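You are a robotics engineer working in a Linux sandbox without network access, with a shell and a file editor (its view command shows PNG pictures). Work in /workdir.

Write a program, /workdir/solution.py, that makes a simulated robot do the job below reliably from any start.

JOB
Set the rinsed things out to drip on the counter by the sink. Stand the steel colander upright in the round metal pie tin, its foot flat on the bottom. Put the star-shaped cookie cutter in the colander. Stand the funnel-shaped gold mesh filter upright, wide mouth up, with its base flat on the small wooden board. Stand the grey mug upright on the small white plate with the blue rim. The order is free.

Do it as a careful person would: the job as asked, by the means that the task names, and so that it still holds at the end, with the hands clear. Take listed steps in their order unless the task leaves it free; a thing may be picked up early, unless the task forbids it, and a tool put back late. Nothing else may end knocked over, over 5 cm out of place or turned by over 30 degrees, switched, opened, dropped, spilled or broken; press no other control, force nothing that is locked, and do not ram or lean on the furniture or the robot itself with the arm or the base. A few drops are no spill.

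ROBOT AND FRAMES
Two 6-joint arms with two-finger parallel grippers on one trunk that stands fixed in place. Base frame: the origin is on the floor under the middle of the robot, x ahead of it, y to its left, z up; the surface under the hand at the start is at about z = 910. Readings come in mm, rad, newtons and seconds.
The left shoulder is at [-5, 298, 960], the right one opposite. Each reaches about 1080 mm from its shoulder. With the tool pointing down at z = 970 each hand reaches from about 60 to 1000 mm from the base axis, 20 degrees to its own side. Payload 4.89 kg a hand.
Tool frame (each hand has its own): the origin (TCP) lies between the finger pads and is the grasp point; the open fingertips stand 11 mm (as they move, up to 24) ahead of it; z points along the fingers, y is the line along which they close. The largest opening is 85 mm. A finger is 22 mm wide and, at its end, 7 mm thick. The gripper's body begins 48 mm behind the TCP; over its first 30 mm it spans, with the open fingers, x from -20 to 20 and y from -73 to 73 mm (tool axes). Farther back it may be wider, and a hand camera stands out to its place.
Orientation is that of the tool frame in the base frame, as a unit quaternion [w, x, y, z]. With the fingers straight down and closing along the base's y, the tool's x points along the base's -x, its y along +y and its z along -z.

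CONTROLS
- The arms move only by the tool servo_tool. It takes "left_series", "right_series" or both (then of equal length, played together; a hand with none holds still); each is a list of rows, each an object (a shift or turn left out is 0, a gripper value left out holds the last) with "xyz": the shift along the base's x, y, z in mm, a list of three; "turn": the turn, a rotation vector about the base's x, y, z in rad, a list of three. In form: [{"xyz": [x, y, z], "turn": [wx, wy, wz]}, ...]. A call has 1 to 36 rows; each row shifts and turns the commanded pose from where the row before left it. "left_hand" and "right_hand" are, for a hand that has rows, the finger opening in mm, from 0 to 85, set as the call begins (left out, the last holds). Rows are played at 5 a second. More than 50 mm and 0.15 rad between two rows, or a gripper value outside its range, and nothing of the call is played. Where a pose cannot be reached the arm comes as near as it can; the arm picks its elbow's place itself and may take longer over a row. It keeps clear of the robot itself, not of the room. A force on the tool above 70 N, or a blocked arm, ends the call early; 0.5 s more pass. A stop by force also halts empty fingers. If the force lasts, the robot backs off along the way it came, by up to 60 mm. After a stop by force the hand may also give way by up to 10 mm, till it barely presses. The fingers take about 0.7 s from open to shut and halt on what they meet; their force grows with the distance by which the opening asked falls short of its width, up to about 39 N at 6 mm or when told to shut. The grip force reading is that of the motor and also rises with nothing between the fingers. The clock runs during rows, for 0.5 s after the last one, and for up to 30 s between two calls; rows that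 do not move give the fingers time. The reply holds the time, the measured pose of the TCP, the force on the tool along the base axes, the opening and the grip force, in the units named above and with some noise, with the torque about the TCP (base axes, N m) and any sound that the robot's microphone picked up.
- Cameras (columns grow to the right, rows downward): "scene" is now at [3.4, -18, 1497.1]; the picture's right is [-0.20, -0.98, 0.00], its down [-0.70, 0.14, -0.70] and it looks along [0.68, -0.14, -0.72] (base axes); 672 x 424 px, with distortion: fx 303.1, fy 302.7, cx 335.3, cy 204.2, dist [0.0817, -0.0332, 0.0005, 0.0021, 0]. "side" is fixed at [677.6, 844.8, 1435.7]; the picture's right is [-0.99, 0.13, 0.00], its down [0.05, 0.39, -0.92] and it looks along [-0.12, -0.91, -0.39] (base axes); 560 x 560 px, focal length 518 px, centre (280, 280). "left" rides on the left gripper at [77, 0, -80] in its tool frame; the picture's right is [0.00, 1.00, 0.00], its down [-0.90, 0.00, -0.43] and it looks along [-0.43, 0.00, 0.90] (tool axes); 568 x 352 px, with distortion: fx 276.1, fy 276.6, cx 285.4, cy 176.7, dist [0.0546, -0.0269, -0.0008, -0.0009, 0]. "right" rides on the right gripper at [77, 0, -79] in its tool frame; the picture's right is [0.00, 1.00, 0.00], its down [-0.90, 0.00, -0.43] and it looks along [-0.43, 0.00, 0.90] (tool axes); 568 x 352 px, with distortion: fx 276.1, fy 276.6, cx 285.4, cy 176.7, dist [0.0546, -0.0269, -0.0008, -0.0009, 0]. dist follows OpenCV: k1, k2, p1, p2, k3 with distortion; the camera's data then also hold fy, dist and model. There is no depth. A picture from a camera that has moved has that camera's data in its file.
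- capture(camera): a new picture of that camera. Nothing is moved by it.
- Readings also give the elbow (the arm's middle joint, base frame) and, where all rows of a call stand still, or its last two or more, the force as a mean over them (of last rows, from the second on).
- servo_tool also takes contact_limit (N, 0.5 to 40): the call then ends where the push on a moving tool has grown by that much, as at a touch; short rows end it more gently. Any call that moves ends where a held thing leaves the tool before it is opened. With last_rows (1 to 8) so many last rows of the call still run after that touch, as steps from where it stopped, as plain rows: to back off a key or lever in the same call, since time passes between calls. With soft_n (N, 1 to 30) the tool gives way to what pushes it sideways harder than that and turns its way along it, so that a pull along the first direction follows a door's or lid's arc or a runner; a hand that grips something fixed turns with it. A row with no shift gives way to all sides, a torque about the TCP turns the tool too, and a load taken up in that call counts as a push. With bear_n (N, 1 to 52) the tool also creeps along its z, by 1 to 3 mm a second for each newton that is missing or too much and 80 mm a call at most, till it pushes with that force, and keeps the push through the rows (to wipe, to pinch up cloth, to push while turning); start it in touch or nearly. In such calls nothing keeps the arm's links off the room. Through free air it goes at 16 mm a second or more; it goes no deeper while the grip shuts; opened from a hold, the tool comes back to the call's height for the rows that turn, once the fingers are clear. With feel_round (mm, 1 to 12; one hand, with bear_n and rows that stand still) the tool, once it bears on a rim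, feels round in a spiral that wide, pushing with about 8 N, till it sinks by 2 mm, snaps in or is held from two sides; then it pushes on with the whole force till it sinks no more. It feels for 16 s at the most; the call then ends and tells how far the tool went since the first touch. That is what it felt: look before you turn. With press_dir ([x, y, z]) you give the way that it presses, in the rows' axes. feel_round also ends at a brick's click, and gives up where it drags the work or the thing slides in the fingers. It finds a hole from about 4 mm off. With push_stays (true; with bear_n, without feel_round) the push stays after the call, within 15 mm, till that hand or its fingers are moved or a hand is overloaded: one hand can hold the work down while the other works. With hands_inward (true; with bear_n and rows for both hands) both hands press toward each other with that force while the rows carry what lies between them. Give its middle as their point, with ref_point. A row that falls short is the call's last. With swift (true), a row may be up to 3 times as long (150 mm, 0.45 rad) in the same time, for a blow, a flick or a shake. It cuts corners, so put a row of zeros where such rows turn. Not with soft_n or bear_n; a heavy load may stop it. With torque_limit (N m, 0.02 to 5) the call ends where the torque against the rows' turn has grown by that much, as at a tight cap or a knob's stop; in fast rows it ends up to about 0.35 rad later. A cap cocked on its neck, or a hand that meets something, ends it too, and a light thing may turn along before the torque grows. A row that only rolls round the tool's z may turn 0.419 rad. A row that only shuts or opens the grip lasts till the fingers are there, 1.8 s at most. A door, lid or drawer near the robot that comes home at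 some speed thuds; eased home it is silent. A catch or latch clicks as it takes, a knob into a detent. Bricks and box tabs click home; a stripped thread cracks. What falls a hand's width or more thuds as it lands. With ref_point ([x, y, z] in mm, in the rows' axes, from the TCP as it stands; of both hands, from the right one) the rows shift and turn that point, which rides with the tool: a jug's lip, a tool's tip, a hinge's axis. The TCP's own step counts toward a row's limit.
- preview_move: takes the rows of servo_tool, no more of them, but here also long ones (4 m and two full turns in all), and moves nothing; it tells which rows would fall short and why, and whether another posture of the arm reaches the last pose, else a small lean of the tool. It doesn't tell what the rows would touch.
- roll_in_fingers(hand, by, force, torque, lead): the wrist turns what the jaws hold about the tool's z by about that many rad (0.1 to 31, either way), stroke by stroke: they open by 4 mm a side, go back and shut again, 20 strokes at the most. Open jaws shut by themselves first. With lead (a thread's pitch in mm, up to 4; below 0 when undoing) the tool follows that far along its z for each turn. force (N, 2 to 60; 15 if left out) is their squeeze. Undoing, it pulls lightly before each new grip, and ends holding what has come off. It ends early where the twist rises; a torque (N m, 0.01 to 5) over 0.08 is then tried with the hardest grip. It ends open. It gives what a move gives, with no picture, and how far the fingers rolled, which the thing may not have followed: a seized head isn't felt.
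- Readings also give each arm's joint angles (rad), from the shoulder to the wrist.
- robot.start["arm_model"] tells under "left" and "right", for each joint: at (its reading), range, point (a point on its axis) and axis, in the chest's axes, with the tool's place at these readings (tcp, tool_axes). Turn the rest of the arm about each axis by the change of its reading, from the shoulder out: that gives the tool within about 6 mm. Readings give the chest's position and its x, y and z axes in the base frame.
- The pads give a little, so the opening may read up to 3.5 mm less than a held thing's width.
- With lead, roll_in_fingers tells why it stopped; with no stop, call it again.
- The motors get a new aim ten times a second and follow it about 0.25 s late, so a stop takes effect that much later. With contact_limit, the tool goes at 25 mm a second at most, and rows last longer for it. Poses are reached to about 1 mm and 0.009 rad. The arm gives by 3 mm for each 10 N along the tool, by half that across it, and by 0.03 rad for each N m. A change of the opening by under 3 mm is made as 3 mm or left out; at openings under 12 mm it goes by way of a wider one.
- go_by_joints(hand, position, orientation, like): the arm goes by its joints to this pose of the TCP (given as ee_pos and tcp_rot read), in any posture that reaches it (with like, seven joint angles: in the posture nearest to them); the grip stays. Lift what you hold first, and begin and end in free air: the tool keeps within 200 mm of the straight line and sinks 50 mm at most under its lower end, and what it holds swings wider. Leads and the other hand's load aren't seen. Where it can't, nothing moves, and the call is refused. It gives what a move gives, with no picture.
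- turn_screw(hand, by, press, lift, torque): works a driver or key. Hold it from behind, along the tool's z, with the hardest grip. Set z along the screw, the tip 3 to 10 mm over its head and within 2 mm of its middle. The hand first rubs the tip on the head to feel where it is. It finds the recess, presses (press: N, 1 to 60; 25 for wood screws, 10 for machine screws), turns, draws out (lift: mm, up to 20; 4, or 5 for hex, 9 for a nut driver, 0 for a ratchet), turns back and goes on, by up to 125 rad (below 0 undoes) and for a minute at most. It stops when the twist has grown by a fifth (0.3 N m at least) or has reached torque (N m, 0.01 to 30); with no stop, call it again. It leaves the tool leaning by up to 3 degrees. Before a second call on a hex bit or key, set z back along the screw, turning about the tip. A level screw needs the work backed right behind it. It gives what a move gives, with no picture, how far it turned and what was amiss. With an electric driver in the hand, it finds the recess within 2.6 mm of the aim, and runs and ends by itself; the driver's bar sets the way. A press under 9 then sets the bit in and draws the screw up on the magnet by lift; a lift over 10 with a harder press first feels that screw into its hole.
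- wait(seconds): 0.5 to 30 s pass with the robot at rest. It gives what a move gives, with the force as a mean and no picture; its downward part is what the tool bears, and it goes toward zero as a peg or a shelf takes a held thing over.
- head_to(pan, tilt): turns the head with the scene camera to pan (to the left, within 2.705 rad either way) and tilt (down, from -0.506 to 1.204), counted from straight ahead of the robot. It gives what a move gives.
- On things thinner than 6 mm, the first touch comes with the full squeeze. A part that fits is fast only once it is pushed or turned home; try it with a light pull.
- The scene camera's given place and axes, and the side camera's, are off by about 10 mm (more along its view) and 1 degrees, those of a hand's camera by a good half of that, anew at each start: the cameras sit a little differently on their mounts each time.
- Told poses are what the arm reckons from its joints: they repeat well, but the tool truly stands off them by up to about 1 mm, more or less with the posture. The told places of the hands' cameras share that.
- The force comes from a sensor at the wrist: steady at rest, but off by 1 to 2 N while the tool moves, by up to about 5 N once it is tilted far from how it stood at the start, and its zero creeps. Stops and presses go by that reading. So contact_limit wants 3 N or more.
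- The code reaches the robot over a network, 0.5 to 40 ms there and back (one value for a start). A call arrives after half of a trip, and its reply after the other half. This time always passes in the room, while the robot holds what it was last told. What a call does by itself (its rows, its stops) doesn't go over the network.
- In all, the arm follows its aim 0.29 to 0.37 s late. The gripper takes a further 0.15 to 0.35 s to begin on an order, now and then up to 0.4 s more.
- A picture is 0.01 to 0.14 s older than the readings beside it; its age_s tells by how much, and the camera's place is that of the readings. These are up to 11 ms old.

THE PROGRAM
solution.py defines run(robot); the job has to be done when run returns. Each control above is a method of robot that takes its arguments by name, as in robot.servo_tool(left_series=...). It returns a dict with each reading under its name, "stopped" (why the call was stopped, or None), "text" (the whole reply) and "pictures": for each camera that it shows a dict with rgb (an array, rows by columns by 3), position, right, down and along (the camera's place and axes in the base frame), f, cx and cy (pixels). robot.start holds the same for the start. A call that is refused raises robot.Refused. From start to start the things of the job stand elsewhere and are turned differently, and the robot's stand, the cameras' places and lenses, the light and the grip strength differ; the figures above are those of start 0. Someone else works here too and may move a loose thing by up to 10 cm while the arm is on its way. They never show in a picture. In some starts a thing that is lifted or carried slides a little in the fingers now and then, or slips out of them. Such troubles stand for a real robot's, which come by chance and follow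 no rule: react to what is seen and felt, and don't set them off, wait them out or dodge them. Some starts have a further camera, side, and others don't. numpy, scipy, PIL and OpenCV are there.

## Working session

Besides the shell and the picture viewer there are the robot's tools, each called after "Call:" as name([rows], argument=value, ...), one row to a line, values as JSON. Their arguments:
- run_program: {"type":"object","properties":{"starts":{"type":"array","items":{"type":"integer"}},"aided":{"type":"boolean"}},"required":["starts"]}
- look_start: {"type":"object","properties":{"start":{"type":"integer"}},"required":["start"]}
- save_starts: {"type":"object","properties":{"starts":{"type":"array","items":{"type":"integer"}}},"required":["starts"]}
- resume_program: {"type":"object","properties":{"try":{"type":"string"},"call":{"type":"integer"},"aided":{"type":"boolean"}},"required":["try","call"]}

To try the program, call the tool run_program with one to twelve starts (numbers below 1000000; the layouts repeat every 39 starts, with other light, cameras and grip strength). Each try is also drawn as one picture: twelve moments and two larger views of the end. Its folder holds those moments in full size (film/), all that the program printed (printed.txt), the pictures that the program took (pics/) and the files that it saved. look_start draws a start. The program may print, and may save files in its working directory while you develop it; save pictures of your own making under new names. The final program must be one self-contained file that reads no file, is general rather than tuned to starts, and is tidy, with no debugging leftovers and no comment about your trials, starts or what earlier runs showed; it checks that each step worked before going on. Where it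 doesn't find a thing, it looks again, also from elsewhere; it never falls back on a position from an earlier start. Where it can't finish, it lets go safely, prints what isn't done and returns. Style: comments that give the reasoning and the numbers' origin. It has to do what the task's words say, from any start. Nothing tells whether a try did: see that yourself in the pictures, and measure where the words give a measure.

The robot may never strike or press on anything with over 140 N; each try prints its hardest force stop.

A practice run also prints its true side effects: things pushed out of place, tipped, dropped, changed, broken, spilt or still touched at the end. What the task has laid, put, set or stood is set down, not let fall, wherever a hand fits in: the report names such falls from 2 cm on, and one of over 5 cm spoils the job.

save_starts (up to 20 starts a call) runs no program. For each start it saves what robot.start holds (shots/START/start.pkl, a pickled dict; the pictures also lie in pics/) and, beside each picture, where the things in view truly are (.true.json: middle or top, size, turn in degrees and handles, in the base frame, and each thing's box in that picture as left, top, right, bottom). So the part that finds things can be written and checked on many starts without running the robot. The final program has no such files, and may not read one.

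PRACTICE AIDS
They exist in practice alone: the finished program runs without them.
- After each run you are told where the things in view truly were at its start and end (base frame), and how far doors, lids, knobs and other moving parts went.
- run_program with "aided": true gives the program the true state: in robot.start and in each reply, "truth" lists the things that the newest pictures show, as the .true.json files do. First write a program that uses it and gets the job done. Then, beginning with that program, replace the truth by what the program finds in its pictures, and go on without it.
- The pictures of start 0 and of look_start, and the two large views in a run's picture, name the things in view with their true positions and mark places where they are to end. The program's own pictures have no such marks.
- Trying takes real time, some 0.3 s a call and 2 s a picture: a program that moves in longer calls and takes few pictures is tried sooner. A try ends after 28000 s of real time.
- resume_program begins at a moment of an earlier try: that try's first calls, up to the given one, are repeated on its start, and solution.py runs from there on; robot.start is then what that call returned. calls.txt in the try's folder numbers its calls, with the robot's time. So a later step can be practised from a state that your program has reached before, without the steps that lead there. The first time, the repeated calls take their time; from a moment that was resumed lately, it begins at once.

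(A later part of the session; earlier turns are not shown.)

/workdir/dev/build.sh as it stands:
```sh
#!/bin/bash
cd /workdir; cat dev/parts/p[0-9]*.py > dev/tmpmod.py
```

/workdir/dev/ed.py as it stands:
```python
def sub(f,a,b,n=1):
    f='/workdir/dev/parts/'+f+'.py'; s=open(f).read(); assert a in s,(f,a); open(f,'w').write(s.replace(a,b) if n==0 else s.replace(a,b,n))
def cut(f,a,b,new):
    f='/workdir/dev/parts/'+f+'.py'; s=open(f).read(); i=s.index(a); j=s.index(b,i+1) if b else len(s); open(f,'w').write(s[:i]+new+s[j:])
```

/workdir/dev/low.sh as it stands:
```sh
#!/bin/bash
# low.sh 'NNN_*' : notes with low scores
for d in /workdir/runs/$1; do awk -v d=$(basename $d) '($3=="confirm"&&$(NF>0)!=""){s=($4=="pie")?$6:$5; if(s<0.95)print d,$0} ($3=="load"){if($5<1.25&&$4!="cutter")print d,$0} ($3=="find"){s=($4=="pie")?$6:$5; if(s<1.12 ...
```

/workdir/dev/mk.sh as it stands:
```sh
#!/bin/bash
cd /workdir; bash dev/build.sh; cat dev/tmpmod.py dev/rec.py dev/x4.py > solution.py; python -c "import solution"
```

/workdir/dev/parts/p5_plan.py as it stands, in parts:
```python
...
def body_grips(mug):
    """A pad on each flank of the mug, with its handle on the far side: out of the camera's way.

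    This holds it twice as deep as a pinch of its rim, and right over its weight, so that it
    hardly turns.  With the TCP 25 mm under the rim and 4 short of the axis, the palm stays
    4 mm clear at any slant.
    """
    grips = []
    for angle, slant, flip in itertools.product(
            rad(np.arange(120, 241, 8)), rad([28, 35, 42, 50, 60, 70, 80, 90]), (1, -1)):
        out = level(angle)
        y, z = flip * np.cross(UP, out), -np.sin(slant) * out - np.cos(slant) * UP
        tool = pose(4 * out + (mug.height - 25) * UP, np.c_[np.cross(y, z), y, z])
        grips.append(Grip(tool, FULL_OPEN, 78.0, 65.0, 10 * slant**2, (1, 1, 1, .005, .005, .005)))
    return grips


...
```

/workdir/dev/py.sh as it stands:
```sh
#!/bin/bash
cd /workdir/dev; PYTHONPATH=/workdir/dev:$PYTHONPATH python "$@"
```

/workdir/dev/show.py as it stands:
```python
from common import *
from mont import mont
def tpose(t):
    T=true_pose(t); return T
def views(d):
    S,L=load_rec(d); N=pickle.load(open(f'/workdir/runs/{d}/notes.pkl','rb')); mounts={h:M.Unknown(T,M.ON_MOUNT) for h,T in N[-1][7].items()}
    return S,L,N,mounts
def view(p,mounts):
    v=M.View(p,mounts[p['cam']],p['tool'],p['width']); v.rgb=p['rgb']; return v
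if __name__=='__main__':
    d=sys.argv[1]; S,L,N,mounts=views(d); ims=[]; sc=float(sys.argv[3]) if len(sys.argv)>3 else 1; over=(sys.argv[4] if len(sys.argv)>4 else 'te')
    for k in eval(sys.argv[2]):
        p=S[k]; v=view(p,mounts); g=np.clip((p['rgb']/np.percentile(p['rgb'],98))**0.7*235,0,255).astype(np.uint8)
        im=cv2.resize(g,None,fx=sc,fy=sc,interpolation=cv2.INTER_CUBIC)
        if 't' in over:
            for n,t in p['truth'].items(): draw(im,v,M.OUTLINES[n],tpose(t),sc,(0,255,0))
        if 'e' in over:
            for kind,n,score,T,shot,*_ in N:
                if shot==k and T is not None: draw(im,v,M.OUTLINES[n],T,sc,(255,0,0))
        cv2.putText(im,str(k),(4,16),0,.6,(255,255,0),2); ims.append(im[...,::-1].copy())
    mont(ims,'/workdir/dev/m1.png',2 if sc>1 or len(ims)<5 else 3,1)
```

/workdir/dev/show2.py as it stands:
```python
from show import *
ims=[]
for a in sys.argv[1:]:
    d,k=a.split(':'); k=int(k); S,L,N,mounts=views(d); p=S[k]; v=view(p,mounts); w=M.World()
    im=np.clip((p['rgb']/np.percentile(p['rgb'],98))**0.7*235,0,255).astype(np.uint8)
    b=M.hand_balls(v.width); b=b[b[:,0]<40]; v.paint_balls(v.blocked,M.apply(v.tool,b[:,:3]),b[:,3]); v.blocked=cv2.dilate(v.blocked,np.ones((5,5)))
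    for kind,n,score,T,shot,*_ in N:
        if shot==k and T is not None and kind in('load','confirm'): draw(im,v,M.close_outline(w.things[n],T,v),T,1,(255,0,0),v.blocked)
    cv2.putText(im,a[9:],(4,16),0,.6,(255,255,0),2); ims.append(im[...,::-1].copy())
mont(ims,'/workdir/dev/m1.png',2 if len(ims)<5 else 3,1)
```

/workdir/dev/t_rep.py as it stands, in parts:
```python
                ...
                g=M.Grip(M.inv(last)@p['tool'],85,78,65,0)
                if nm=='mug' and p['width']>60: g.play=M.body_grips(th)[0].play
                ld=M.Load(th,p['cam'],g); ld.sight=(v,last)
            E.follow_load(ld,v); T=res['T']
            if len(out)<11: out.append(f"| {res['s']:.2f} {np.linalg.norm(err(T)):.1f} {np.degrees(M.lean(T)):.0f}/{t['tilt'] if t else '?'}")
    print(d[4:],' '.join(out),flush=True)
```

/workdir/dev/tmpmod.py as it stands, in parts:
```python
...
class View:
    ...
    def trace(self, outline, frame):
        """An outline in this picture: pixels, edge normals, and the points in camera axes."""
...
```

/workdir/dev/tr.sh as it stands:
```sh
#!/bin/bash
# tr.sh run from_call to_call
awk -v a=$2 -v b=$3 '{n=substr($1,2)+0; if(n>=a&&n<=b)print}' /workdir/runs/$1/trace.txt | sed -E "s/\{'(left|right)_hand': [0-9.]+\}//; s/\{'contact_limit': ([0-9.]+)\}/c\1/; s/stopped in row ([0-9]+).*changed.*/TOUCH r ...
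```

```bash
cd /workdir/dev; grep -E "(confirm|touch|find) (mug|plate)" ../runs/019_start4/trace.txt | sed -E 's/, / /g' | cut -c1-140 | sed -n 5,12p; sed -i 's/g.play=M.body_grips(th)\[0\].play/g.play=eval(sys.argv[3]) if len(sys.argv)>3 else M.body_grips(th)[0].play/; s/if len(out)<11/if len(out)<12/' t_rep.py; for p in "(2,1,3,.1,.1,.02)" "(2,1,3,.01,.1,.01)" "(1,1,1,.005,.04,.005)"; do echo $p; ./py.sh t_rep.py '018_start[56][123]' mug $p| cut -d'|' -f2-;  ./py.sh t_rep.py '019_*' mug $p| cut -d'|' -f2-; done
```

```text
#109 p44 confirm plate 2.02 at [799.1 -97.5 910.6] yaw 0 lean 0.0 err [1.1 -0.5 1.1] true yaw -11 tilt 0
#113 p45 touch mug 1.83 at [799.0 -93.9 920.1] yaw 129 lean 5.0 err [-0.8 -1.5 2.4] true yaw 129 tilt 1
#113 p45 confirm plate 1.87 at [799.1 -97.3 910.7] yaw 0 lean 0.0 err [1.1 -0.3 1.2] true yaw -11 tilt 0
#115 p46 find plate 1.41 at [799.3 -97.4 910.7] yaw 0 lean 0.0 err [1.3 -0.4 1.2] true yaw -11 tilt 0
#117 p47 confirm plate 2.04 at [799.1 -97.9 910.8] yaw 0 lean 0.0 err [1.1 -0.9 1.3] true yaw -11 tilt 0
#121 p48 touch mug 4.97 at [798.9 -98.7 923.4] yaw 129 lean 0.4 err [-0.9 -1.8 3.8] true yaw 129 tilt 6
#121 p48 confirm plate 1.96 at [799.3 -97.8 910.8] yaw 0 lean 0.0 err [1.3 -0.8 1.3] true yaw -11 tilt 0
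#124 p49 confirm mug 1.76 at [798.1 -101.7 917.7] yaw 130 lean 0.0 err [-0.1 -0.5 0.2] true yaw 129 tilt 0
(2,1,3,.1,.1,.02)
 1.70 1.8 1/0 | 1.70 1.9 2/0 | 1.45 2.0 1/2 | 1.78 2.6 2/2 | 1.90 2.4 3/0
 2.08 1.0 2/0 | 1.90 1.0 2/1 | 1.53 1.4 1/2 | 1.93 1.8 1/1 | 2.00 2.2 1/1 | 1.96 1.5 0/0
 2.27 2.6 2/0 | 2.19 3.8 1/2 | 2.20 3.5 1/1 | 1.97 2.5 2/1 | 1.69 2.2 1/3 | 2.19 2.5 2/1
 2.04 0.9 2/0 | 1.99 1.1 2/0 | 2.22 3.4 1/1 | 1.94 3.0 0/1 | 1.89 0.5 1/1 | 1.87 2.4 6/6 | 2.00 2.9 5/6 | 2.11 1.2 8/6
 2.41 2.6 1/0 | 1.92 6.1 3/0 | 1.21 4.2 3/1 | 1.63 4.5 3/5 | 1.32 3.1 4/5 | 1.75 1.4 6/5
 2.16 0.9 1/0 | 2.03 2.3 1/0 | 1.76 2.1 2/1 | 1.68 1.1 1/0 | 1.88 1.8 2/0 | 1.76 1.6 5/5 | 1.73 1.7 6/5 | 1.81 1.3 4/5
(2,1,3,.01,.1,.01)
 1.64 2.1 0/0 | 1.70 2.9 1/0 | 1.44 2.6 2/2 | 1.70 2.9 1/2 | 1.94 2.0 0/0
 2.14 1.0 2/0 | 1.90 0.5 0/1 | 1.52 1.0 1/2 | 2.20 1.5 2/1 | 2.00 1.9 1/1 | 2.04 1.1 1/0
 2.28 2.6 2/0 | 2.18 3.6 0/2 | 2.03 4.0 1/1 | 1.49 2.5 1/1 | 1.37 2.0 2/3 | 1.98 2.7 1/1
 1.93 1.5 2/0 | 2.00 1.8 1/0 | 2.21 3.3 0/1 | 1.90 2.9 0/1 | 1.81 0.5 1/1 | 1.74 1.9 5/6 | 2.17 2.9 5/6 | 2.07 1.5 7/6
 2.45 2.4 1/0 | 1.45 6.0 2/0 | 1.22 4.9 1/1 | 1.60 4.5 3/5 | 1.34 3.1 4/5 | 1.55 1.5 6/5
 2.08 0.9 1/0 | 2.05 2.3 0/0 | 1.70 2.1 1/1 | 1.87 1.2 0/0 | 1.93 1.8 1/0 | 1.77 1.7 5/5 | 1.75 1.7 6/5 | 1.52 1.2 6/5
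(1,1,1,.005,.04,.005)
 1.62 1.7 1/0 | 1.71 2.1 0/0 | 1.24 1.9 2/2 | 1.58 2.7 2/2 | 1.79 2.2 0/0
 2.11 1.0 2/0 | 2.11 0.5 1/1 | 2.03 1.3 2/2 | 2.11 1.7 1/1 | 1.92 1.6 1/1 | 1.99 1.4 1/0
 2.13 1.6 1/0 | 2.18 2.9 1/2 | 2.10 3.2 1/1 | 1.37 2.8 1/1 | 1.31 2.3 2/3 | 1.74 2.8 1/1
 1.67 0.3 3/0 | 1.79 0.7 3/0 | 2.03 1.9 1/1 | 1.90 2.9 1/1 | 1.75 1.5 1/1 | 1.81 1.9 5/6 | 2.16 2.6 5/6 | 2.04 2.1 7/6
 2.44 1.9 1/0 | 1.93 2.9 1/0 | 1.56 3.5 2/1 | 1.69 3.3 4/5 | 1.26 3.1 4/5 | 1.69 2.7 5/5
 2.11 0.8 1/0 | 2.02 1.9 1/0 | 1.81 1.8 0/1 | 1.83 1.1 2/0 | 1.86 1.7 2/0 | 1.72 1.5 4/5 | 1.77 1.5 5/5 | 1.64 1.2 5/5
```

```bash
cd /workdir/dev; cat > /tmp/e.py <<'EOF'
from ed import *
sub('p5_plan','(1, 1, 1, .005, .005, .005)','(1, 1, 1, .005, .04, .005)')
EOF
./py.sh /tmp/e.py; bash mk.sh; cat > ld.sh <<'EOF'
#!/bin/bash
# ld.sh 'NNN_*': events of held things (tilt>=3 or slips)
for d in /workdir/runs/$1; do awk -v d=$(basename $d) '/ load | touch /{t=0; if($(NF-1)=="tilt")t=$NF; if(t>m[$4])m[$4]=t; n=$4; if($3=="touch"&&($5>3.5||$5<-3))s=s" T"$4$5} /^#[0-9]+ t/{if(/left the tool/) s=s" SLIP:"n} END{for(k in m) if(m[k]>=3) s=s" "k":"m[k]; print d, s}' $d/trace.txt; done
EOF
```

```text
(no output)
```

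Call:
run_program(starts=[53,54,56,57,59,60,61,62,65,66,67,68], aided=true)

```text
start 53: the program ran to its end; ended at 554 s after 288 calls; force stops 0; side effects: none; picture: runs/020_start53/film.png
truly, at the start (base frame, mm): mesh filter cone middle [792.0, -301.0, 945.0], turned -97.0 degrees; small board middle [817.0, -566.0, 916.0], turned -78.0 degrees; colander middle [526.0, -138.0, 972.0], turned -83.0 degrees; pie tin middle [540.0, -520.0, 927.0], turned -90.0 degrees; star cookie cutter middle [440.0, -690.0, 920.0], turned -166.0 degrees; grey mug middle [898.0, 106.0, 969.0], turned 80.0 degrees; side plate middle [795.0, -102.0, 918.0], turned 71.0 degrees
truly, at the end (base frame, mm): mesh filter cone middle [818.0, -563.0, 957.0], turned -97.0 degrees; small board middle [817.0, -566.0, 916.0], turned -78.0 degrees; colander middle [539.0, -523.0, 976.0], turned -78.0 degrees; pie tin middle [540.0, -520.0, 927.0], turned -90.0 degrees; star cookie cutter middle [559.0, -545.0, 946.0], turned -148.0 degrees; grey mug middle [803.0, -95.0, 965.0], turned 49.0 degrees; side plate middle [791.0, -111.0, 918.0], turned 69.0 degrees; dishwasher start button middle [381.0, -150.0, 775.0], slid to -0.0 (shut 0.0, open 2.0); dishwasher dial middle [372.0, -535.0, 762.0], turned to -0.0 degrees (shut 0.0, open 210.0)
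truly, parts that move: dishwasher start button slides from 0 (shut) to 2 (open) mm: -0 at the start, -0 to -0 on the way, -0 at the end; dishwasher dial turns from 0 (shut) to 210 (open) degrees: -0 at the start, -0 to -0 on the way, -0 at the end; faucet spout turns from 0 (shut) to 95 (open) degrees: 0 at the start, 0 to 0 on the way, 0 at the end; cold tap turns from 0 (shut) to 80 (open) degrees: 0 at the start, 0 to 0 on the way, 0 at the end; hot tap turns from 0 (shut) to 80 (open) degrees: 0 at the start, 0 to 0 on the way, 0 at the end; sink light switch turns from -18 (shut) to 18 (open) degrees: -18 at the start, -18 to -18 on the way, -18 at the end; disposal switch turns from -18 (shut) to 18 (open) degrees: -18 at the start, -18 to -18 on the way, -18 at the end; microwave door turns from 0 (shut) to 100 (open) degrees: 0 at the start, 0 to 0 on the way, 0 at the end
the cutter is not seen where it should be; looking again
the mug has shifted in the fingers, and it is not plain how; looking again
the mug is not seen where it should be; looking again
there is no room to take the mug to the plate; looking again
the mug is not seen where it should be; looking again
the plate is not seen where it should be; looking again

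start 54: the program ran to its end; ended at 228 s after 129 calls; force stops 0; side effects: none; picture: runs/020_start54/film.png
truly, at the start (base frame, mm): mesh filter cone middle [750.0, -170.0, 945.0], turned -90.0 degrees; small board middle [855.0, -546.0, 916.0], turned 178.0 degrees; colander middle [507.0, -15.0, 972.0], turned 75.0 degrees; pie tin middle [479.0, -436.0, 927.0], turned -5.0 degrees; star cookie cutter middle [775.0, -336.0, 920.0], turned -52.0 degrees; grey mug middle [894.0, 235.0, 969.0], turned 110.0 degrees; side plate middle [795.0, -16.0, 918.0], turned 91.0 degrees
truly, at the end (base frame, mm): mesh filter cone middle [854.0, -543.0, 957.0], turned -91.0 degrees; small board middle [855.0, -546.0, 916.0], turned 178.0 degrees; colander middle [479.0, -438.0, 976.0], turned 78.0 degrees; pie tin middle [479.0, -436.0, 927.0], turned -5.0 degrees; star cookie cutter middle [482.0, -439.0, 946.0], turned -47.0 degrees; grey mug middle [800.0, 1.0, 965.0], turned 76.0 degrees; side plate middle [795.0, -16.0, 918.0], turned 91.0 degrees; dishwasher dial middle [372.0, -385.0, 762.0], turned to 0.0 degrees (shut 0.0, open 210.0)
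truly, parts that move: dishwasher dial turns from 0 (shut) to 210 (open) degrees: 0 at the start, 0 to 0 on the way, 0 at the end; faucet spout turns from 0 (shut) to 95 (open) degrees: 0 at the start, 0 to 0 on the way, 0 at the end; cold tap turns from 0 (shut) to 80 (open) degrees: 0 at the start, 0 to 0 on the way, 0 at the end; hot tap turns from 0 (shut) to 80 (open) degrees: 0 at the start, 0 to 0 on the way, 0 at the end; sink light switch turns from -18 (shut) to 18 (open) degrees: -18 at the start, -18 to -18 on the way, -18 at the end; disposal switch turns from -18 (shut) to 18 (open) degrees: -18 at the start, -18 to -18 on the way, -18 at the end; dishwasher start button slides from 0 (shut) to 2 (open) mm: -0 at the start, -0 to -0 on the way, -0 at the end; microwave door turns from 0 (shut) to 100 (open) degrees: 0 at the start, 0 to 0 on the way, 0 at the end

start 56: the program ran to its end; ended at 214 s after 122 calls; force stops 0; side effects: none; picture: runs/020_start56/film.png
truly, at the start (base frame, mm): mesh filter cone middle [890.0, -407.0, 945.0], turned 76.0 degrees; small board middle [877.0, -729.0, 916.0], turned -36.0 degrees; colander middle [551.0, -279.0, 972.0], turned 120.0 degrees; pie tin middle [516.0, -602.0, 927.0], turned -174.0 degrees; star cookie cutter middle [697.0, -690.0, 920.0], turned -19.0 degrees; grey mug middle [944.0, 19.0, 969.0], turned 110.0 degrees; side plate middle [885.0, -201.0, 918.0], turned -94.0 degrees
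truly, at the end (base frame, mm): mesh filter cone middle [878.0, -729.0, 957.0], turned 77.0 degrees; small board middle [877.0, -729.0, 916.0], turned -36.0 degrees; colander middle [517.0, -603.0, 976.0], turned 123.0 degrees; pie tin middle [516.0, -602.0, 927.0], turned -174.0 degrees; star cookie cutter middle [519.0, -606.0, 946.0], turned -16.0 degrees; grey mug middle [878.0, -184.0, 965.0], turned 110.0 degrees; side plate middle [885.0, -201.0, 918.0], turned -94.0 degrees; dishwasher start button middle [431.0, -200.0, 775.0], slid to -0.0 (shut 0.0, open 2.0); dishwasher dial middle [422.0, -585.0, 762.0], turned to -0.0 degrees (shut 0.0, open 210.0)
truly, parts that move: dishwasher start button slides from 0 (shut) to 2 (open) mm: -0 at the start, -0 to -0 on the way, -0 at the end; dishwasher dial turns from 0 (shut) to 210 (open) degrees: -0 at the start, -0 to -0 on the way, -0 at the end; faucet spout turns from 0 (shut) to 95 (open) degrees: 0 at the start, 0 to 0 on the way, 0 at the end; cold tap turns from 0 (shut) to 80 (open) degrees: 0 at the start, 0 to 0 on the way, 0 at the end; hot tap turns from 0 (shut) to 80 (open) degrees: 0 at the start, 0 to 0 on the way, 0 at the end; sink light switch turns from -18 (shut) to 18 (open) degrees: -18 at the start, -18 to -18 on the way, -18 at the end; disposal switch turns from -18 (shut) to 18 (open) degrees: -18 at the start, -18 to -18 on the way, -18 at the end; microwave door turns from 0 (shut) to 100 (open) degrees: 0 at the start, 0 to 0 on the way, 0 at the end

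start 57: the program ran to its end; ended at 257 s after 152 calls; force stops 0; side effects: none; picture: runs/020_start57/film.png
truly, at the start (base frame, mm): mesh filter cone middle [708.0, -153.0, 945.0], turned -177.0 degrees; small board middle [807.0, -309.0, 916.0], turned 90.0 degrees; colander middle [440.0, -5.0, 972.0], turned -90.0 degrees; pie tin middle [490.0, -370.0, 927.0], turned -90.0 degrees; star cookie cutter middle [785.0, -543.0, 920.0], turned -165.0 degrees; grey mug middle [847.0, 267.0, 969.0], turned -1.0 degrees; side plate middle [823.0, 28.0, 918.0], turned 102.0 degrees
truly, at the end (base frame, mm): mesh filter cone middle [809.0, -310.0, 957.0], turned -176.0 degrees; small board middle [807.0, -309.0, 916.0], turned 90.0 degrees; colander middle [491.0, -373.0, 976.0], turned -87.0 degrees; pie tin middle [490.0, -370.0, 927.0], turned -90.0 degrees; star cookie cutter middle [487.0, -372.0, 946.0], turned -178.0 degrees; grey mug middle [841.0, 27.0, 965.0], turned -2.0 degrees; side plate middle [823.0, 28.0, 918.0], turned 102.0 degrees; dishwasher dial middle [322.0, -385.0, 762.0], turned to -0.0 degrees (shut 0.0, open 210.0)
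truly, parts that move: dishwasher dial turns from 0 (shut) to 210 (open) degrees: -0 at the start, -0 to -0 on the way, -0 at the end; faucet spout turns from 0 (shut) to 95 (open) degrees: 0 at the start, 0 to 0 on the way, 0 at the end; cold tap turns from 0 (shut) to 80 (open) degrees: 0 at the start, 0 to 0 on the way, 0 at the end; hot tap turns from 0 (shut) to 80 (open) degrees: 0 at the start, 0 to 0 on the way, 0 at the end; sink light switch turns from -18 (shut) to 18 (open) degrees: -18 at the start, -18 to -18 on the way, -18 at the end; disposal switch turns from -18 (shut) to 18 (open) degrees: -18 at the start, -18 to -18 on the way, -18 at the end; dishwasher start button slides from 0 (shut) to 2 (open) mm: -0 at the start, -0 to -0 on the way, -0 at the end; microwave door turns from 0 (shut) to 100 (open) degrees: 0 at the start, 0 to 0 on the way, 0 at the end
the cutter is not seen where it should be; looking again

start 59: the program ran to its end; ended at 306 s after 164 calls; force stops 0; side effects: none; picture: runs/020_start59/film.png
truly, at the start (base frame, mm): mesh filter cone middle [687.0, -368.0, 945.0], turned 136.0 degrees; small board middle [752.0, -638.0, 916.0], turned 155.0 degrees; colander middle [479.0, -122.0, 972.0], turned -1.0 degrees; pie tin middle [468.0, -488.0, 927.0], turned -8.0 degrees; star cookie cutter middle [448.0, -673.0, 920.0], turned 159.0 degrees; grey mug middle [902.0, 107.0, 969.0], turned 110.0 degrees; side plate middle [790.0, -116.0, 918.0], turned -13.0 degrees
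truly, at the end (base frame, mm): mesh filter cone middle [750.0, -634.0, 957.0], turned 134.0 degrees; small board middle [752.0, -638.0, 916.0], turned 155.0 degrees; colander middle [469.0, -488.0, 976.0], turned 12.0 degrees; pie tin middle [468.0, -488.0, 927.0], turned -8.0 degrees; star cookie cutter middle [472.0, -476.0, 946.0], turned 171.0 degrees; grey mug middle [780.0, -102.0, 965.0], turned 125.0 degrees; side plate middle [790.0, -116.0, 918.0], turned -13.0 degrees; dishwasher start button middle [381.0, -150.0, 775.0], slid to -0.0 (shut 0.0, open 2.0); dishwasher dial middle [372.0, -535.0, 762.0], turned to -0.0 degrees (shut 0.0, open 210.0)
truly, parts that move: dishwasher start button slides from 0 (shut) to 2 (open) mm: -0 at the start, -0 to -0 on the way, -0 at the end; dishwasher dial turns from 0 (shut) to 210 (open) degrees: -0 at the start, -0 to -0 on the way, -0 at the end; faucet spout turns from 0 (shut) to 95 (open) degrees: 0 at the start, 0 to 0 on the way, 0 at the end; cold tap turns from 0 (shut) to 80 (open) degrees: 0 at the start, 0 to 0 on the way, 0 at the end; hot tap turns from 0 (shut) to 80 (open) degrees: 0 at the start, 0 to 0 on the way, 0 at the end; sink light switch turns from -18 (shut) to 18 (open) degrees: -18 at the start, -18 to -18 on the way, -18 at the end; disposal switch turns from -18 (shut) to 18 (open) degrees: -18 at the start, -18 to -18 on the way, -18 at the end; microwave door turns from 0 (shut) to 100 (open) degrees: 0 at the start, 0 to 0 on the way, 0 at the end

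start 60: the program ran to its end; ended at 204 s after 127 calls; force stops 0; side effects: none; picture: runs/020_start60/film.png
truly, at the start (base frame, mm): mesh filter cone middle [794.0, -159.0, 945.0], turned -19.0 degrees; small board middle [780.0, -482.0, 916.0], turned 132.0 degrees; colander middle [455.0, -87.0, 972.0], turned 7.0 degrees; pie tin middle [490.0, -370.0, 927.0], turned -90.0 degrees; star cookie cutter middle [590.0, -533.0, 920.0], turned -90.0 degrees; grey mug middle [844.0, 223.0, 969.0], turned 110.0 degrees; side plate middle [823.0, 35.0, 918.0], turned -89.0 degrees
truly, at the end (base frame, mm): mesh filter cone middle [780.0, -484.0, 957.0], turned -18.0 degrees; small board middle [780.0, -482.0, 916.0], turned 132.0 degrees; colander middle [490.0, -373.0, 976.0], turned 11.0 degrees; pie tin middle [490.0, -370.0, 927.0], turned -90.0 degrees; star cookie cutter middle [497.0, -374.0, 946.0], turned -19.0 degrees; grey mug middle [817.0, 51.0, 965.0], turned 109.0 degrees; side plate middle [823.0, 35.0, 918.0], turned -89.0 degrees; dishwasher dial middle [322.0, -385.0, 762.0], turned to -0.0 degrees (shut 0.0, open 210.0)
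truly, parts that move: dishwasher dial turns from 0 (shut) to 210 (open) degrees: -0 at the start, -0 to -0 on the way, -0 at the end; faucet spout turns from 0 (shut) to 95 (open) degrees: 0 at the start, 0 to 0 on the way, 0 at the end; cold tap turns from 0 (shut) to 80 (open) degrees: 0 at the start, 0 to 0 on the way, 0 at the end; hot tap turns from 0 (shut) to 80 (open) degrees: 0 at the start, 0 to 0 on the way, 0 at the end; sink light switch turns from -18 (shut) to 18 (open) degrees: -18 at the start, -18 to -18 on the way, -18 at the end; disposal switch turns from -18 (shut) to 18 (open) degrees: -18 at the start, -18 to -18 on the way, -18 at the end; dishwasher start button slides from 0 (shut) to 2 (open) mm: -0 at the start, -0 to -0 on the way, -0 at the end; microwave door turns from 0 (shut) to 100 (open) degrees: 0 at the start, 0 to 0 on the way, 0 at the end

start 61: the program ran to its end; ended at 247 s after 144 calls; force stops 0; side effects: none; picture: runs/020_start61/film.png
truly, at the start (base frame, mm): mesh filter cone middle [685.0, -145.0, 945.0], turned -174.0 degrees; small board middle [678.0, -497.0, 916.0], turned 177.0 degrees; colander middle [454.0, 34.0, 972.0], turned -98.0 degrees; pie tin middle [448.0, -435.0, 927.0], turned 121.0 degrees; star cookie cutter middle [829.0, -481.0, 920.0], turned 35.0 degrees; grey mug middle [844.0, 224.0, 969.0], turned 110.0 degrees; side plate middle [778.0, 22.0, 918.0], turned -2.0 degrees
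truly, at the end (base frame, mm): mesh filter cone middle [679.0, -499.0, 957.0], turned 144.0 degrees; small board middle [678.0, -497.0, 916.0], turned 177.0 degrees; colander middle [448.0, -436.0, 976.0], turned -82.0 degrees; pie tin middle [448.0, -435.0, 927.0], turned 121.0 degrees; star cookie cutter middle [451.0, -433.0, 946.0], turned 62.0 degrees; grey mug middle [771.0, 39.0, 965.0], turned 110.0 degrees; side plate middle [778.0, 22.0, 918.0], turned -2.0 degrees; dishwasher dial middle [322.0, -385.0, 762.0], turned to 0.0 degrees (shut 0.0, open 210.0)
truly, parts that move: dishwasher dial turns from 0 (shut) to 210 (open) degrees: 0 at the start, 0 to 0 on the way, 0 at the end; faucet spout turns from 0 (shut) to 95 (open) degrees: 0 at the start, 0 to 0 on the way, 0 at the end; cold tap turns from 0 (shut) to 80 (open) degrees: 0 at the start, 0 to 0 on the way, 0 at the end; hot tap turns from 0 (shut) to 80 (open) degrees: 0 at the start, 0 to 0 on the way, 0 at the end; sink light switch turns from -18 (shut) to 18 (open) degrees: -18 at the start, -18 to -18 on the way, -18 at the end; disposal switch turns from -18 (shut) to 18 (open) degrees: -18 at the start, -18 to -18 on the way, -18 at the end; dishwasher start button slides from 0 (shut) to 2 (open) mm: -0 at the start, -0 to -0 on the way, -0 at the end; microwave door turns from 0 (shut) to 100 (open) degrees: 0 at the start, 0 to 0 on the way, 0 at the end

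start 62: the program ran to its end; ended at 242 s after 143 calls; force stops 0; side effects: none; picture: runs/020_start62/film.png
truly, at the start (base frame, mm): mesh filter cone middle [791.0, -309.0, 945.0], turned 134.0 degrees; small board middle [774.0, -547.0, 916.0], turned -90.0 degrees; colander middle [427.0, -70.0, 972.0], turned -102.0 degrees; pie tin middle [482.0, -382.0, 927.0], turned 83.0 degrees; star cookie cutter middle [478.0, -592.0, 920.0], turned -142.0 degrees; grey mug middle [857.0, 207.0, 969.0], turned 110.0 degrees; side plate middle [832.0, -32.0, 918.0], turned -118.0 degrees
truly, at the end (base frame, mm): mesh filter cone middle [776.0, -547.0, 957.0], turned 134.0 degrees; small board middle [774.0, -547.0, 916.0], turned -90.0 degrees; colander middle [480.0, -383.0, 976.0], turned -84.0 degrees; pie tin middle [482.0, -382.0, 927.0], turned 83.0 degrees; star cookie cutter middle [495.0, -408.0, 946.0], turned -123.0 degrees; grey mug middle [821.0, -17.0, 965.0], turned 125.0 degrees; side plate middle [832.0, -32.0, 918.0], turned -118.0 degrees; dishwasher dial middle [322.0, -435.0, 762.0], turned to 0.0 degrees (shut 0.0, open 210.0)
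truly, parts that move: dishwasher dial turns from 0 (shut) to 210 (open) degrees: 0 at the start, 0 to 0 on the way, 0 at the end; faucet spout turns from 0 (shut) to 95 (open) degrees: 0 at the start, 0 to 0 on the way, 0 at the end; cold tap turns from 0 (shut) to 80 (open) degrees: 0 at the start, 0 to 0 on the way, 0 at the end; sink light switch turns from -18 (shut) to 18 (open) degrees: -18 at the start, -18 to -18 on the way, -18 at the end; disposal switch turns from -18 (shut) to 18 (open) degrees: -18 at the start, -18 to -18 on the way, -18 at the end; dishwasher start button slides from 0 (shut) to 2 (open) mm: -0 at the start, -0 to -0 on the way, -0 at the end; microwave door turns from 0 (shut) to 100 (open) degrees: 0 at the start, 0 to 0 on the way, 0 at the end; microwave turntable turns from 0 (shut) to 90 (open) degrees: 0 at the start, 0 to 0 on the way, 0 at the end

start 65: the program ran to its end; ended at 239 s after 139 calls; force stops 0; side effects: none; picture: runs/020_start65/film.png
truly, at the start (base frame, mm): mesh filter cone middle [727.0, -236.0, 945.0], turned 16.0 degrees; small board middle [769.0, -486.0, 916.0], turned -126.0 degrees; colander middle [446.0, -2.0, 972.0], turned -91.0 degrees; pie tin middle [410.0, -429.0, 927.0], turned -93.0 degrees; star cookie cutter middle [591.0, -430.0, 920.0], turned 175.0 degrees; grey mug middle [840.0, 240.0, 969.0], turned -78.0 degrees; side plate middle [750.0, 10.0, 918.0], turned 134.0 degrees; glass cabinet left door middle [624.0, -123.0, 1677.0], turned to 0.0 degrees (shut 0.0, open 105.0)
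truly, at the end (base frame, mm): mesh filter cone middle [771.0, -484.0, 957.0], turned 14.0 degrees; small board middle [769.0, -486.0, 916.0], turned -126.0 degrees; colander middle [411.0, -431.0, 976.0], turned -102.0 degrees; pie tin middle [410.0, -429.0, 927.0], turned -93.0 degrees; star cookie cutter middle [412.0, -433.0, 946.0], turned -149.0 degrees; grey mug middle [743.0, -7.0, 965.0], turned -113.0 degrees; side plate middle [750.0, 10.0, 918.0], turned 134.0 degrees; dishwasher dial middle [322.0, -435.0, 762.0], turned to 0.0 degrees (shut 0.0, open 210.0)
truly, parts that move: glass cabinet left door turns from 0 (shut) to 105 (open) degrees: 0 at the start, 0 to 0 on the way, 0 at the end; dishwasher dial turns from 0 (shut) to 210 (open) degrees: 0 at the start, 0 to 0 on the way, 0 at the end; faucet spout turns from 0 (shut) to 95 (open) degrees: 0 at the start, 0 to 0 on the way, 0 at the end; cold tap turns from 0 (shut) to 80 (open) degrees: 0 at the start, 0 to 0 on the way, 0 at the end; hot tap turns from 0 (shut) to 80 (open) degrees: 0 at the start, 0 to 0 on the way, 0 at the end; sink light switch turns from -18 (shut) to 18 (open) degrees: -18 at the start, -18 to -18 on the way, -18 at the end; disposal switch turns from -18 (shut) to 18 (open) degrees: -18 at the start, -18 to -18 on the way, -18 at the end; dishwasher start button slides from 0 (shut) to 2 (open) mm: -0 at the start, -0 to -0 on the way, -0 at the end

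start 66: the program ran to its end; ended at 218 s after 136 calls; force stops 0; side effects: none; picture: runs/020_start66/film.png
truly, at the start (base frame, mm): mesh filter cone middle [889.0, -364.0, 945.0], turned -76.0 degrees; small board middle [750.0, -420.0, 916.0], turned 0.0 degrees; colander middle [558.0, -76.0, 972.0], turned 105.0 degrees; pie tin middle [444.0, -588.0, 927.0], turned 87.0 degrees; star cookie cutter middle [788.0, -590.0, 920.0], turned 81.0 degrees; grey mug middle [894.0, 171.0, 969.0], turned 110.0 degrees; side plate middle [868.0, -73.0, 918.0], turned -7.0 degrees
truly, at the end (base frame, mm): mesh filter cone middle [752.0, -421.0, 957.0], turned -78.0 degrees; small board middle [750.0, -420.0, 916.0], turned 0.0 degrees; colander middle [447.0, -589.0, 976.0], turned 109.0 degrees; pie tin middle [444.0, -588.0, 927.0], turned 87.0 degrees; star cookie cutter middle [446.0, -586.0, 946.0], turned 85.0 degrees; grey mug middle [863.0, -58.0, 965.0], turned 109.0 degrees; side plate middle [868.0, -73.0, 918.0], turned -7.0 degrees; dishwasher dial middle [372.0, -435.0, 762.0], turned to 0.0 degrees (shut 0.0, open 210.0)
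truly, parts that move: dishwasher dial turns from 0 (shut) to 210 (open) degrees: 0 at the start, 0 to 0 on the way, 0 at the end; faucet spout turns from 0 (shut) to 95 (open) degrees: 0 at the start, 0 to 0 on the way, 0 at the end; cold tap turns from 0 (shut) to 80 (open) degrees: 0 at the start, 0 to 0 on the way, 0 at the end; sink light switch turns from -18 (shut) to 18 (open) degrees: -18 at the start, -18 to -18 on the way, -18 at the end; disposal switch turns from -18 (shut) to 18 (open) degrees: -18 at the start, -18 to -18 on the way, -18 at the end; dishwasher start button slides from 0 (shut) to 2 (open) mm: -0 at the start, -0 to -0 on the way, -0 at the end; microwave door turns from 0 (shut) to 100 (open) degrees: 0 at the start, 0 to 0 on the way, 0 at the end; microwave turntable turns from 0 (shut) to 90 (open) degrees: 0 at the start, 0 to 0 on the way, 0 at the end
the cutter is not seen where it should be; looking again

start 67: the program ran to its end; ended at 208 s after 121 calls; force stops 0; side effects: none; picture: runs/020_start67/film.png
truly, at the start (base frame, mm): mesh filter cone middle [850.0, -620.0, 945.0], turned -90.0 degrees; small board middle [885.0, -830.0, 916.0], turned 23.0 degrees; colander middle [617.0, -520.0, 972.0], turned -8.0 degrees; pie tin middle [624.0, -789.0, 927.0], turned 7.0 degrees; star cookie cutter middle [692.0, -996.0, 920.0], turned 170.0 degrees; grey mug middle [990.0, -159.0, 969.0], turned 106.0 degrees; side plate middle [967.0, -396.0, 918.0], turned -33.0 degrees
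truly, at the end (base frame, mm): mesh filter cone middle [887.0, -828.0, 957.0], turned -91.0 degrees; small board middle [885.0, -830.0, 916.0], turned 23.0 degrees; colander middle [625.0, -792.0, 976.0], turned -4.0 degrees; pie tin middle [624.0, -789.0, 927.0], turned 7.0 degrees; star cookie cutter middle [625.0, -790.0, 946.0], turned 176.0 degrees; grey mug middle [963.0, -379.0, 965.0], turned 107.0 degrees; side plate middle [967.0, -396.0, 918.0], turned -33.0 degrees; dishwasher start button middle [481.0, -450.0, 775.0], slid to -0.0 (shut 0.0, open 2.0)
truly, parts that move: faucet spout turns from 0 (shut) to 95 (open) degrees: 0 at the start, 0 to 0 on the way, 0 at the end; cold tap turns from 0 (shut) to 80 (open) degrees: 0 at the start, 0 to 0 on the way, 0 at the end; sink light switch turns from -18 (shut) to 18 (open) degrees: -18 at the start, -18 to -18 on the way, -18 at the end; disposal switch turns from -18 (shut) to 18 (open) degrees: -18 at the start, -18 to -18 on the way, -18 at the end; dishwasher start button slides from 0 (shut) to 2 (open) mm: -0 at the start, -0 to -0 on the way, -0 at the end; microwave door turns from 0 (shut) to 100 (open) degrees: 0 at the start, 0 to 0 on the way, 0 at the end; dishwasher dial turns from 0 (shut) to 210 (open) degrees: 0 at the start, 0 to 0 on the way, 0 at the end; microwave turntable turns from 0 (shut) to 90 (open) degrees: 0 at the start, 0 to 0 on the way, 0 at the end

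start 68: the program ran to its end; ended at 218 s after 126 calls; force stops 0; side effects: none; picture: runs/020_start68/film.png
truly, at the start (base frame, mm): mesh filter cone middle [828.0, -273.0, 945.0], turned 19.0 degrees; small board middle [833.0, -614.0, 916.0], turned 43.0 degrees; colander middle [594.0, -79.0, 972.0], turned -86.0 degrees; pie tin middle [564.0, -448.0, 927.0], turned 99.0 degrees; star cookie cutter middle [574.0, -634.0, 920.0], turned -8.0 degrees; grey mug middle [944.0, 122.0, 969.0], turned 110.0 degrees; side plate middle [839.0, -68.0, 918.0], turned 9.0 degrees
truly, at the end (base frame, mm): mesh filter cone middle [834.0, -616.0, 957.0], turned 17.0 degrees; small board middle [833.0, -614.0, 916.0], turned 43.0 degrees; colander middle [565.0, -450.0, 976.0], turned -82.0 degrees; pie tin middle [564.0, -448.0, 927.0], turned 99.0 degrees; star cookie cutter middle [568.0, -451.0, 946.0], turned -3.0 degrees; grey mug middle [825.0, -56.0, 965.0], turned 140.0 degrees; side plate middle [839.0, -68.0, 918.0], turned 9.0 degrees; dishwasher dial middle [422.0, -485.0, 762.0], turned to 0.0 degrees (shut 0.0, open 210.0); dishwasher start button middle [431.0, -100.0, 775.0], slid to -0.0 (shut 0.0, open 2.0)
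truly, parts that move: dishwasher dial turns from 0 (shut) to 210 (open) degrees: 0 at the start, 0 to 0 on the way, 0 at the end; dishwasher start button slides from 0 (shut) to 2 (open) mm: -0 at the start, -0 to -0 on the way, -0 at the end; faucet spout turns from 0 (shut) to 95 (open) degrees: 0 at the start, 0 to 0 on the way, 0 at the end; cold tap turns from 0 (shut) to 80 (open) degrees: 0 at the start, 0 to 0 on the way, 0 at the end; hot tap turns from 0 (shut) to 80 (open) degrees: 0 at the start, 0 to 0 on the way, 0 at the end; sink light switch turns from -18 (shut) to 18 (open) degrees: -18 at the start, -18 to -18 on the way, -18 at the end; disposal switch turns from -18 (shut) to 18 (open) degrees: -18 at the start, -18 to -18 on the way, -18 at the end; microwave door turns from 0 (shut) to 100 (open) degrees: 0 at the start, 0 to 0 on the way, 0 at the end
```

```bash
cd /workdir/dev; bash ld.sh '020_*' | awk 'NF>1'; bash low.sh '020_*' | awk '{c[$1]++; if(c[$1]<=5)print}'; grep -n "mug" ../runs/020_start53/trace.txt | sed -n 4p; bash tr.sh 020_start53 118 215 150 | grep -E "mug|plate|w[0-9]\.|w7[0-9]\.|TOUCH" | sed -E 's/true yaw/ty/' | head -70
```

```text
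020_start53  Tmug23.53 Tmug20.52 Tmug12.03 mug:16
020_start57  Tmug3.67 mug:3
020_start62  cutter:7
020_start66  Tfilter4.02 cutter:5
020_start53 #49 p20 confirm cutter 0.78 yaw 57 err [3.3 3.3 0.0] true yaw -163
020_start53 #117 p49 load mug 0.95 yaw 82 lean 6.5 err [-9.9 -6.4 7.8] true yaw 75 tilt 4
020_start53 #118 p50 load mug 1.05 yaw 82 lean 6.6 err [-9.8 -6.5 7.9] true yaw 75 tilt 4
020_start53 #120 p51 load mug 0.61 yaw 82 lean 6.6 err [-9.2 -5.5 -0.3] true yaw 75 tilt 8
020_start53 #123 p52 load mug 0.54 yaw 82 lean 6.7 err [-8.8 -5.2 -0.5] true yaw 75 tilt 9
020_start57 #60 p24 find cutter 1.00 yaw 30 err [3.9 -0.3 0.1] true yaw 179
020_start59 #18 p7 find colander 0.89 yaw 0 err [1.3 -1.1 0.4] true yaw -1
020_start59 #18 p7 find plate 0.96 yaw 0 err [0.2 -0.1 1.3] true yaw -13
020_start59 #18 p7 find mug 0.99 yaw 0 err [26.8 -13.5 -0.2] true yaw 110
020_start59 #20 p8 find colander 0.89 yaw 0 err [1.3 -1.1 0.4] true yaw -1
020_start59 #20 p8 find plate 1.09 yaw 0 err [-0.3 0.5 1.7] true yaw -13
020_start61 #73 p30 confirm pie tin 0.00 yaw -0 err [-0.3 -0.3 -0.1] true yaw 121
020_start61 #75 p31 find pie tin 0.83 yaw -0 err [-12.5 10.0 -0.0] true yaw 121
020_start61 #83 p34 confirm pie tin 0.00 yaw -0 err [0.2 -0.8 0.1] true yaw 121
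020_start62 #121 p47 confirm cutter 0.63 yaw 55 err [-11.0 23.3 0.7] true yaw -123
020_start66 #18 p7 find pie tin 1.06 yaw -0 err [0.1 -1.8 0.0] true yaw 87
020_start66 #49 p20 confirm cutter 0.67 yaw 8 err [-0.1 -3.1 0.4] true yaw 80
020_start67 #101 p41 load mug 1.17 yaw 107 lean 0.9 err [0.1 -0.1 2.6] true yaw 106 tilt 1
118:#107 p44 confirm mug 1.64 at [895.3, 87.4, 921.0] yaw 81 lean 0.0 err [0.2, -0.1, -0.5] true yaw 80 tilt 0
#118 p50 load mug 1.05 at [840.3 -9.5 932.6] yaw 82 lean 6.6 err [-9.8 -6.5 7.9] ty 75 tilt 4
#119 t177.4 r n17 c4.0 -> [839.4 -6.8 1016.6] F[-0.6 -0.9 -3.3] w78.8 TOUCH r3
#120 p51 load mug 0.61 at [849.0 -3.2 926.2] yaw 82 lean 6.6 err [-9.2 -5.5 -0.3] ty 75 tilt 8
#121 t178.8 r n3 c4.0 -> [839.1 -7.8 1016.4] F[-1.0 -2.0 -1.2] w78.8 
#122 t179.9 r n4 c4.0 -> [839.0 -7.9 1016.4] F[-1.2 -1.2 -2.6] w78.8 TOUCH r3
#123 p52 load mug 0.54 at [848.4 -3.8 925.9] yaw 82 lean 6.7 err [-8.8 -5.2 -0.5] ty 75 tilt 9
#123 p52 touch mug 23.53 at [842.0 -8.0 933.5] yaw 82 lean 0.2 err [-10.4 -6.6 6.1] ty 75 tilt 9
#133 p55 askew mug 1.06 at [853.2 5.6 917.4] yaw 12 lean 17.8 err [10.7 -11.3 -6.3] ty 64 tilt 17
#133 p55 handle mug 0.77 at [853.2 5.6 917.4] yaw 66 lean 17.8 err [0.1 1.4 -2.2] ty 64 tilt 17
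#133 p55 handle mug 0.77 at [853.2 5.6 917.4] yaw 66 lean 17.8 err [0.1 1.4 -2.2] ty 64 tilt 17
#133 p55 find plate 1.93 at [792.8 -105.0 910.0] yaw -0 err [-0.2 1.0 0.5] ty 69
#138 p56 confirm mug 1.07 at [856.9 7.6 918.4] yaw 66 lean 17.8 err [3.8 3.3 -1.2] ty 64 tilt 17
#141 p57 confirm mug 0.66 at [854.7 5.6 919.1] yaw 66 lean 17.8 err [1.6 1.3 -0.5] ty 64 tilt 17
#153 p60 askew mug 1.06 at [852.5 4.9 918.3] yaw 2 lean 16.6 err [10.4 -14.0 -6.1] ty 64 tilt 17
#153 p60 handle mug 0.95 at [852.5 4.9 918.3] yaw 64 lean 16.6 err [-0.1 1.4 -1.5] ty 64 tilt 17
#153 p60 handle mug 0.95 at [852.5 4.9 918.3] yaw 64 lean 16.6 err [-0.1 1.4 -1.5] ty 64 tilt 17
#153 p60 find plate 1.93 at [792.8 -104.5 909.9] yaw -0 err [-0.2 1.5 0.4] ty 69
#159 p61 confirm mug 1.55 at [851.1 3.9 918.1] yaw 64 lean 16.6 err [-1.5 0.4 -1.6] ty 64 tilt 17
#161 p62 confirm mug 1.11 at [851.7 2.7 917.6] yaw 64 lean 16.6 err [-0.9 -0.8 -2.1] ty 64 tilt 17
#162 t291.0 r n1 -> [849.3 -20.0 984.8] F[-2.3 -3.9 1.3] w78.0 
#163 p63 load mug 1.68 at [850.5 3.7 918.1] yaw 64 lean 16.7 err [-1.3 -0.9 -1.5] ty 64 tilt 16
#164 t293.7 r n6 -> [849.1 -19.9 1015.0] F[-0.6 -1.0 -2.1] w78.0 
#165 p64 load mug 1.01 at [854.6 2.8 932.1] yaw 64 lean 18.2 err [1.1 -1.8 4.9] ty 60 tilt 14
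#166 t296.4 r n10 -> [851.5 7.3 1036.5] F[-1.1 -1.4 -2.3] w78.0 
#167 p65 load mug 1.32 at [852.1 5.8 949.8] yaw 64 lean 2.0 err [2.5 1.1 5.9] ty 60 tilt 6
#168 p66 load mug 1.10 at [852.9 7.1 949.3] yaw 63 lean 3.0 err [2.9 0.7 5.7] ty 60 tilt 6
#169 t297.9 r n3 c4.0 -> [851.7 8.3 1036.3] F[-0.4 -0.8 -2.4] w78.0 
#170 p67 load mug 1.00 at [849.4 3.7 943.3] yaw 64 lean 2.1 err [2.1 3.1 -1.9] ty 61 tilt 9
#171 p68 load mug 0.99 at [850.5 8.9 943.0] yaw 64 lean 1.7 err [2.4 5.4 -1.0] ty 61 tilt 9
#172 t299.4 r n3 c4.0 -> [852.1 7.4 1035.5] F[-0.6 -0.7 -1.9] w78.0 
#173 t301.2 r n6 c4.0 -> [851.9 8.5 1017.6] F[-0.3 -1.6 -1.3] w78.0 TOUCH r6
#174 p69 load mug 0.97 at [851.1 5.0 930.4] yaw 64 lean 0.4 err [3.1 1.5 5.0] ty 61 tilt 9
#174 p69 touch mug 20.52 at [850.7 4.2 930.5] yaw 64 lean 0.2 err [3.0 1.2 5.0] ty 61 tilt 9
#195 p76 askew mug 1.04 at [844.3 0.9 919.4] yaw 2 lean 15.5 err [7.1 -13.2 -2.7] ty 49 tilt 16
#195 p76 handle mug 1.68 at [844.3 0.9 919.4] yaw 50 lean 15.5 err [0.4 0.1 1.0] ty 49 tilt 16
#195 p76 handle mug 1.68 at [844.3 0.9 919.4] yaw 50 lean 15.5 err [0.4 0.1 1.0] ty 49 tilt 16
#195 p76 find plate 1.91 at [791.4 -111.1 910.4] yaw -0 err [0.4 -0.1 0.9] ty 69
#199 p77 confirm mug 1.60 at [842.6 0.3 918.9] yaw 50 lean 15.5 err [-1.3 -0.6 0.5] ty 49 tilt 16
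#201 p78 confirm mug 0.89 at [844.5 0.6 918.6] yaw 50 lean 15.5 err [0.7 -0.3 0.1] ty 49 tilt 16
#210 p81 askew mug 1.05 at [844.1 2.8 916.9] yaw -7 lean 16.4 err [6.9 -14.7 -6.3] ty 49 tilt 16
#210 p81 handle mug 0.84 at [844.1 2.8 916.9] yaw 50 lean 16.4 err [0.4 1.1 -1.6] ty 49 tilt 16
#210 p81 handle mug 0.84 at [844.1 2.8 916.9] yaw 50 lean 16.4 err [0.4 1.1 -1.6] ty 49 tilt 16
#210 p81 find plate 1.92 at [790.1 -109.6 910.1] yaw -0 err [-0.9 1.4 0.6] ty 69
#215 p82 confirm mug 1.50 at [842.7 1.6 916.7] yaw 50 lean 16.4 err [-1.0 -0.0 -1.8] ty 49 tilt 16
```

```bash
cd /workdir/dev; bash tr.sh 020_start53 106 118 150 | sed -E 's/true yaw/ty/'; grep -E "^#(10[6-9]|11[0-7]) t" ../runs/020_start53/trace.txt | grep -E "w8[45]" | cut -c1-120; rm m1.png; ./py.sh show2.py 020_start53:45 020_start53:47 020_start53:48 020_start53:49 020_start53:52 020_start53:55
```

```text
#107 p44 confirm mug 1.64 at [895.3 87.4 921.0] yaw 81 err [0.2 -0.1 -0.5] ty 80
#109 p45 confirm mug 1.03 at [895.6 87.7 921.3] yaw 82 err [0.2 0.2 -0.2] ty 80
#110 t170.1 r n1 -> [891.7 86.6 991.4] F[-2.1 -1.0 -0.7] w78.8 
#111 p46 load mug 1.87 at [897.1 88.5 923.4] yaw 82 lean 4.1 err [-1.5 -0.2 2.5] ty 80
#112 t171.9 r n5 -> [892.1 86.7 1014.8] F[-1.2 -0.9 -4.6] w78.0 
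#113 p47 load mug 1.63 at [897.4 88.7 946.8] yaw 82 lean 4.6 err [-3.5 -0.3 3.9] ty 77 tilt 1
#114 t173.5 r n4 -> [896.2 87.9 1015.0] F[-1.3 -0.7 -3.6] w78.0 
#115 p48 load mug 1.80 at [896.2 87.9 946.8] yaw 82 lean 0.5 err [-3.4 -0.9 4.4] ty 77 tilt 5
#116 t175.9 r n8 -> [846.5 -6.6 1015.2] F[-0.3 0.3 -3.2] w78.8 
#117 p49 load mug 0.95 at [840.4 -9.4 932.4] yaw 82 lean 6.5 err [-9.9 -6.4 7.8] ty 75 tilt 4
#118 p50 load mug 1.05 at [840.3 -9.5 932.6] yaw 82 lean 6.6 err [-9.8 -6.5 7.9] ty 75 tilt 4
#106 t164.6 r n10 {'right_hand': 85.0} -> [851.1, 71.9, 1039.1] F[-1.5, -1.0, -1.5] w85.2  
#108 t168.1 r n11 {'contact_limit': 4.0} -> [891.9, 86.6, 991.2] F[-0.9, -1.1, -0.6] w85.2  
```

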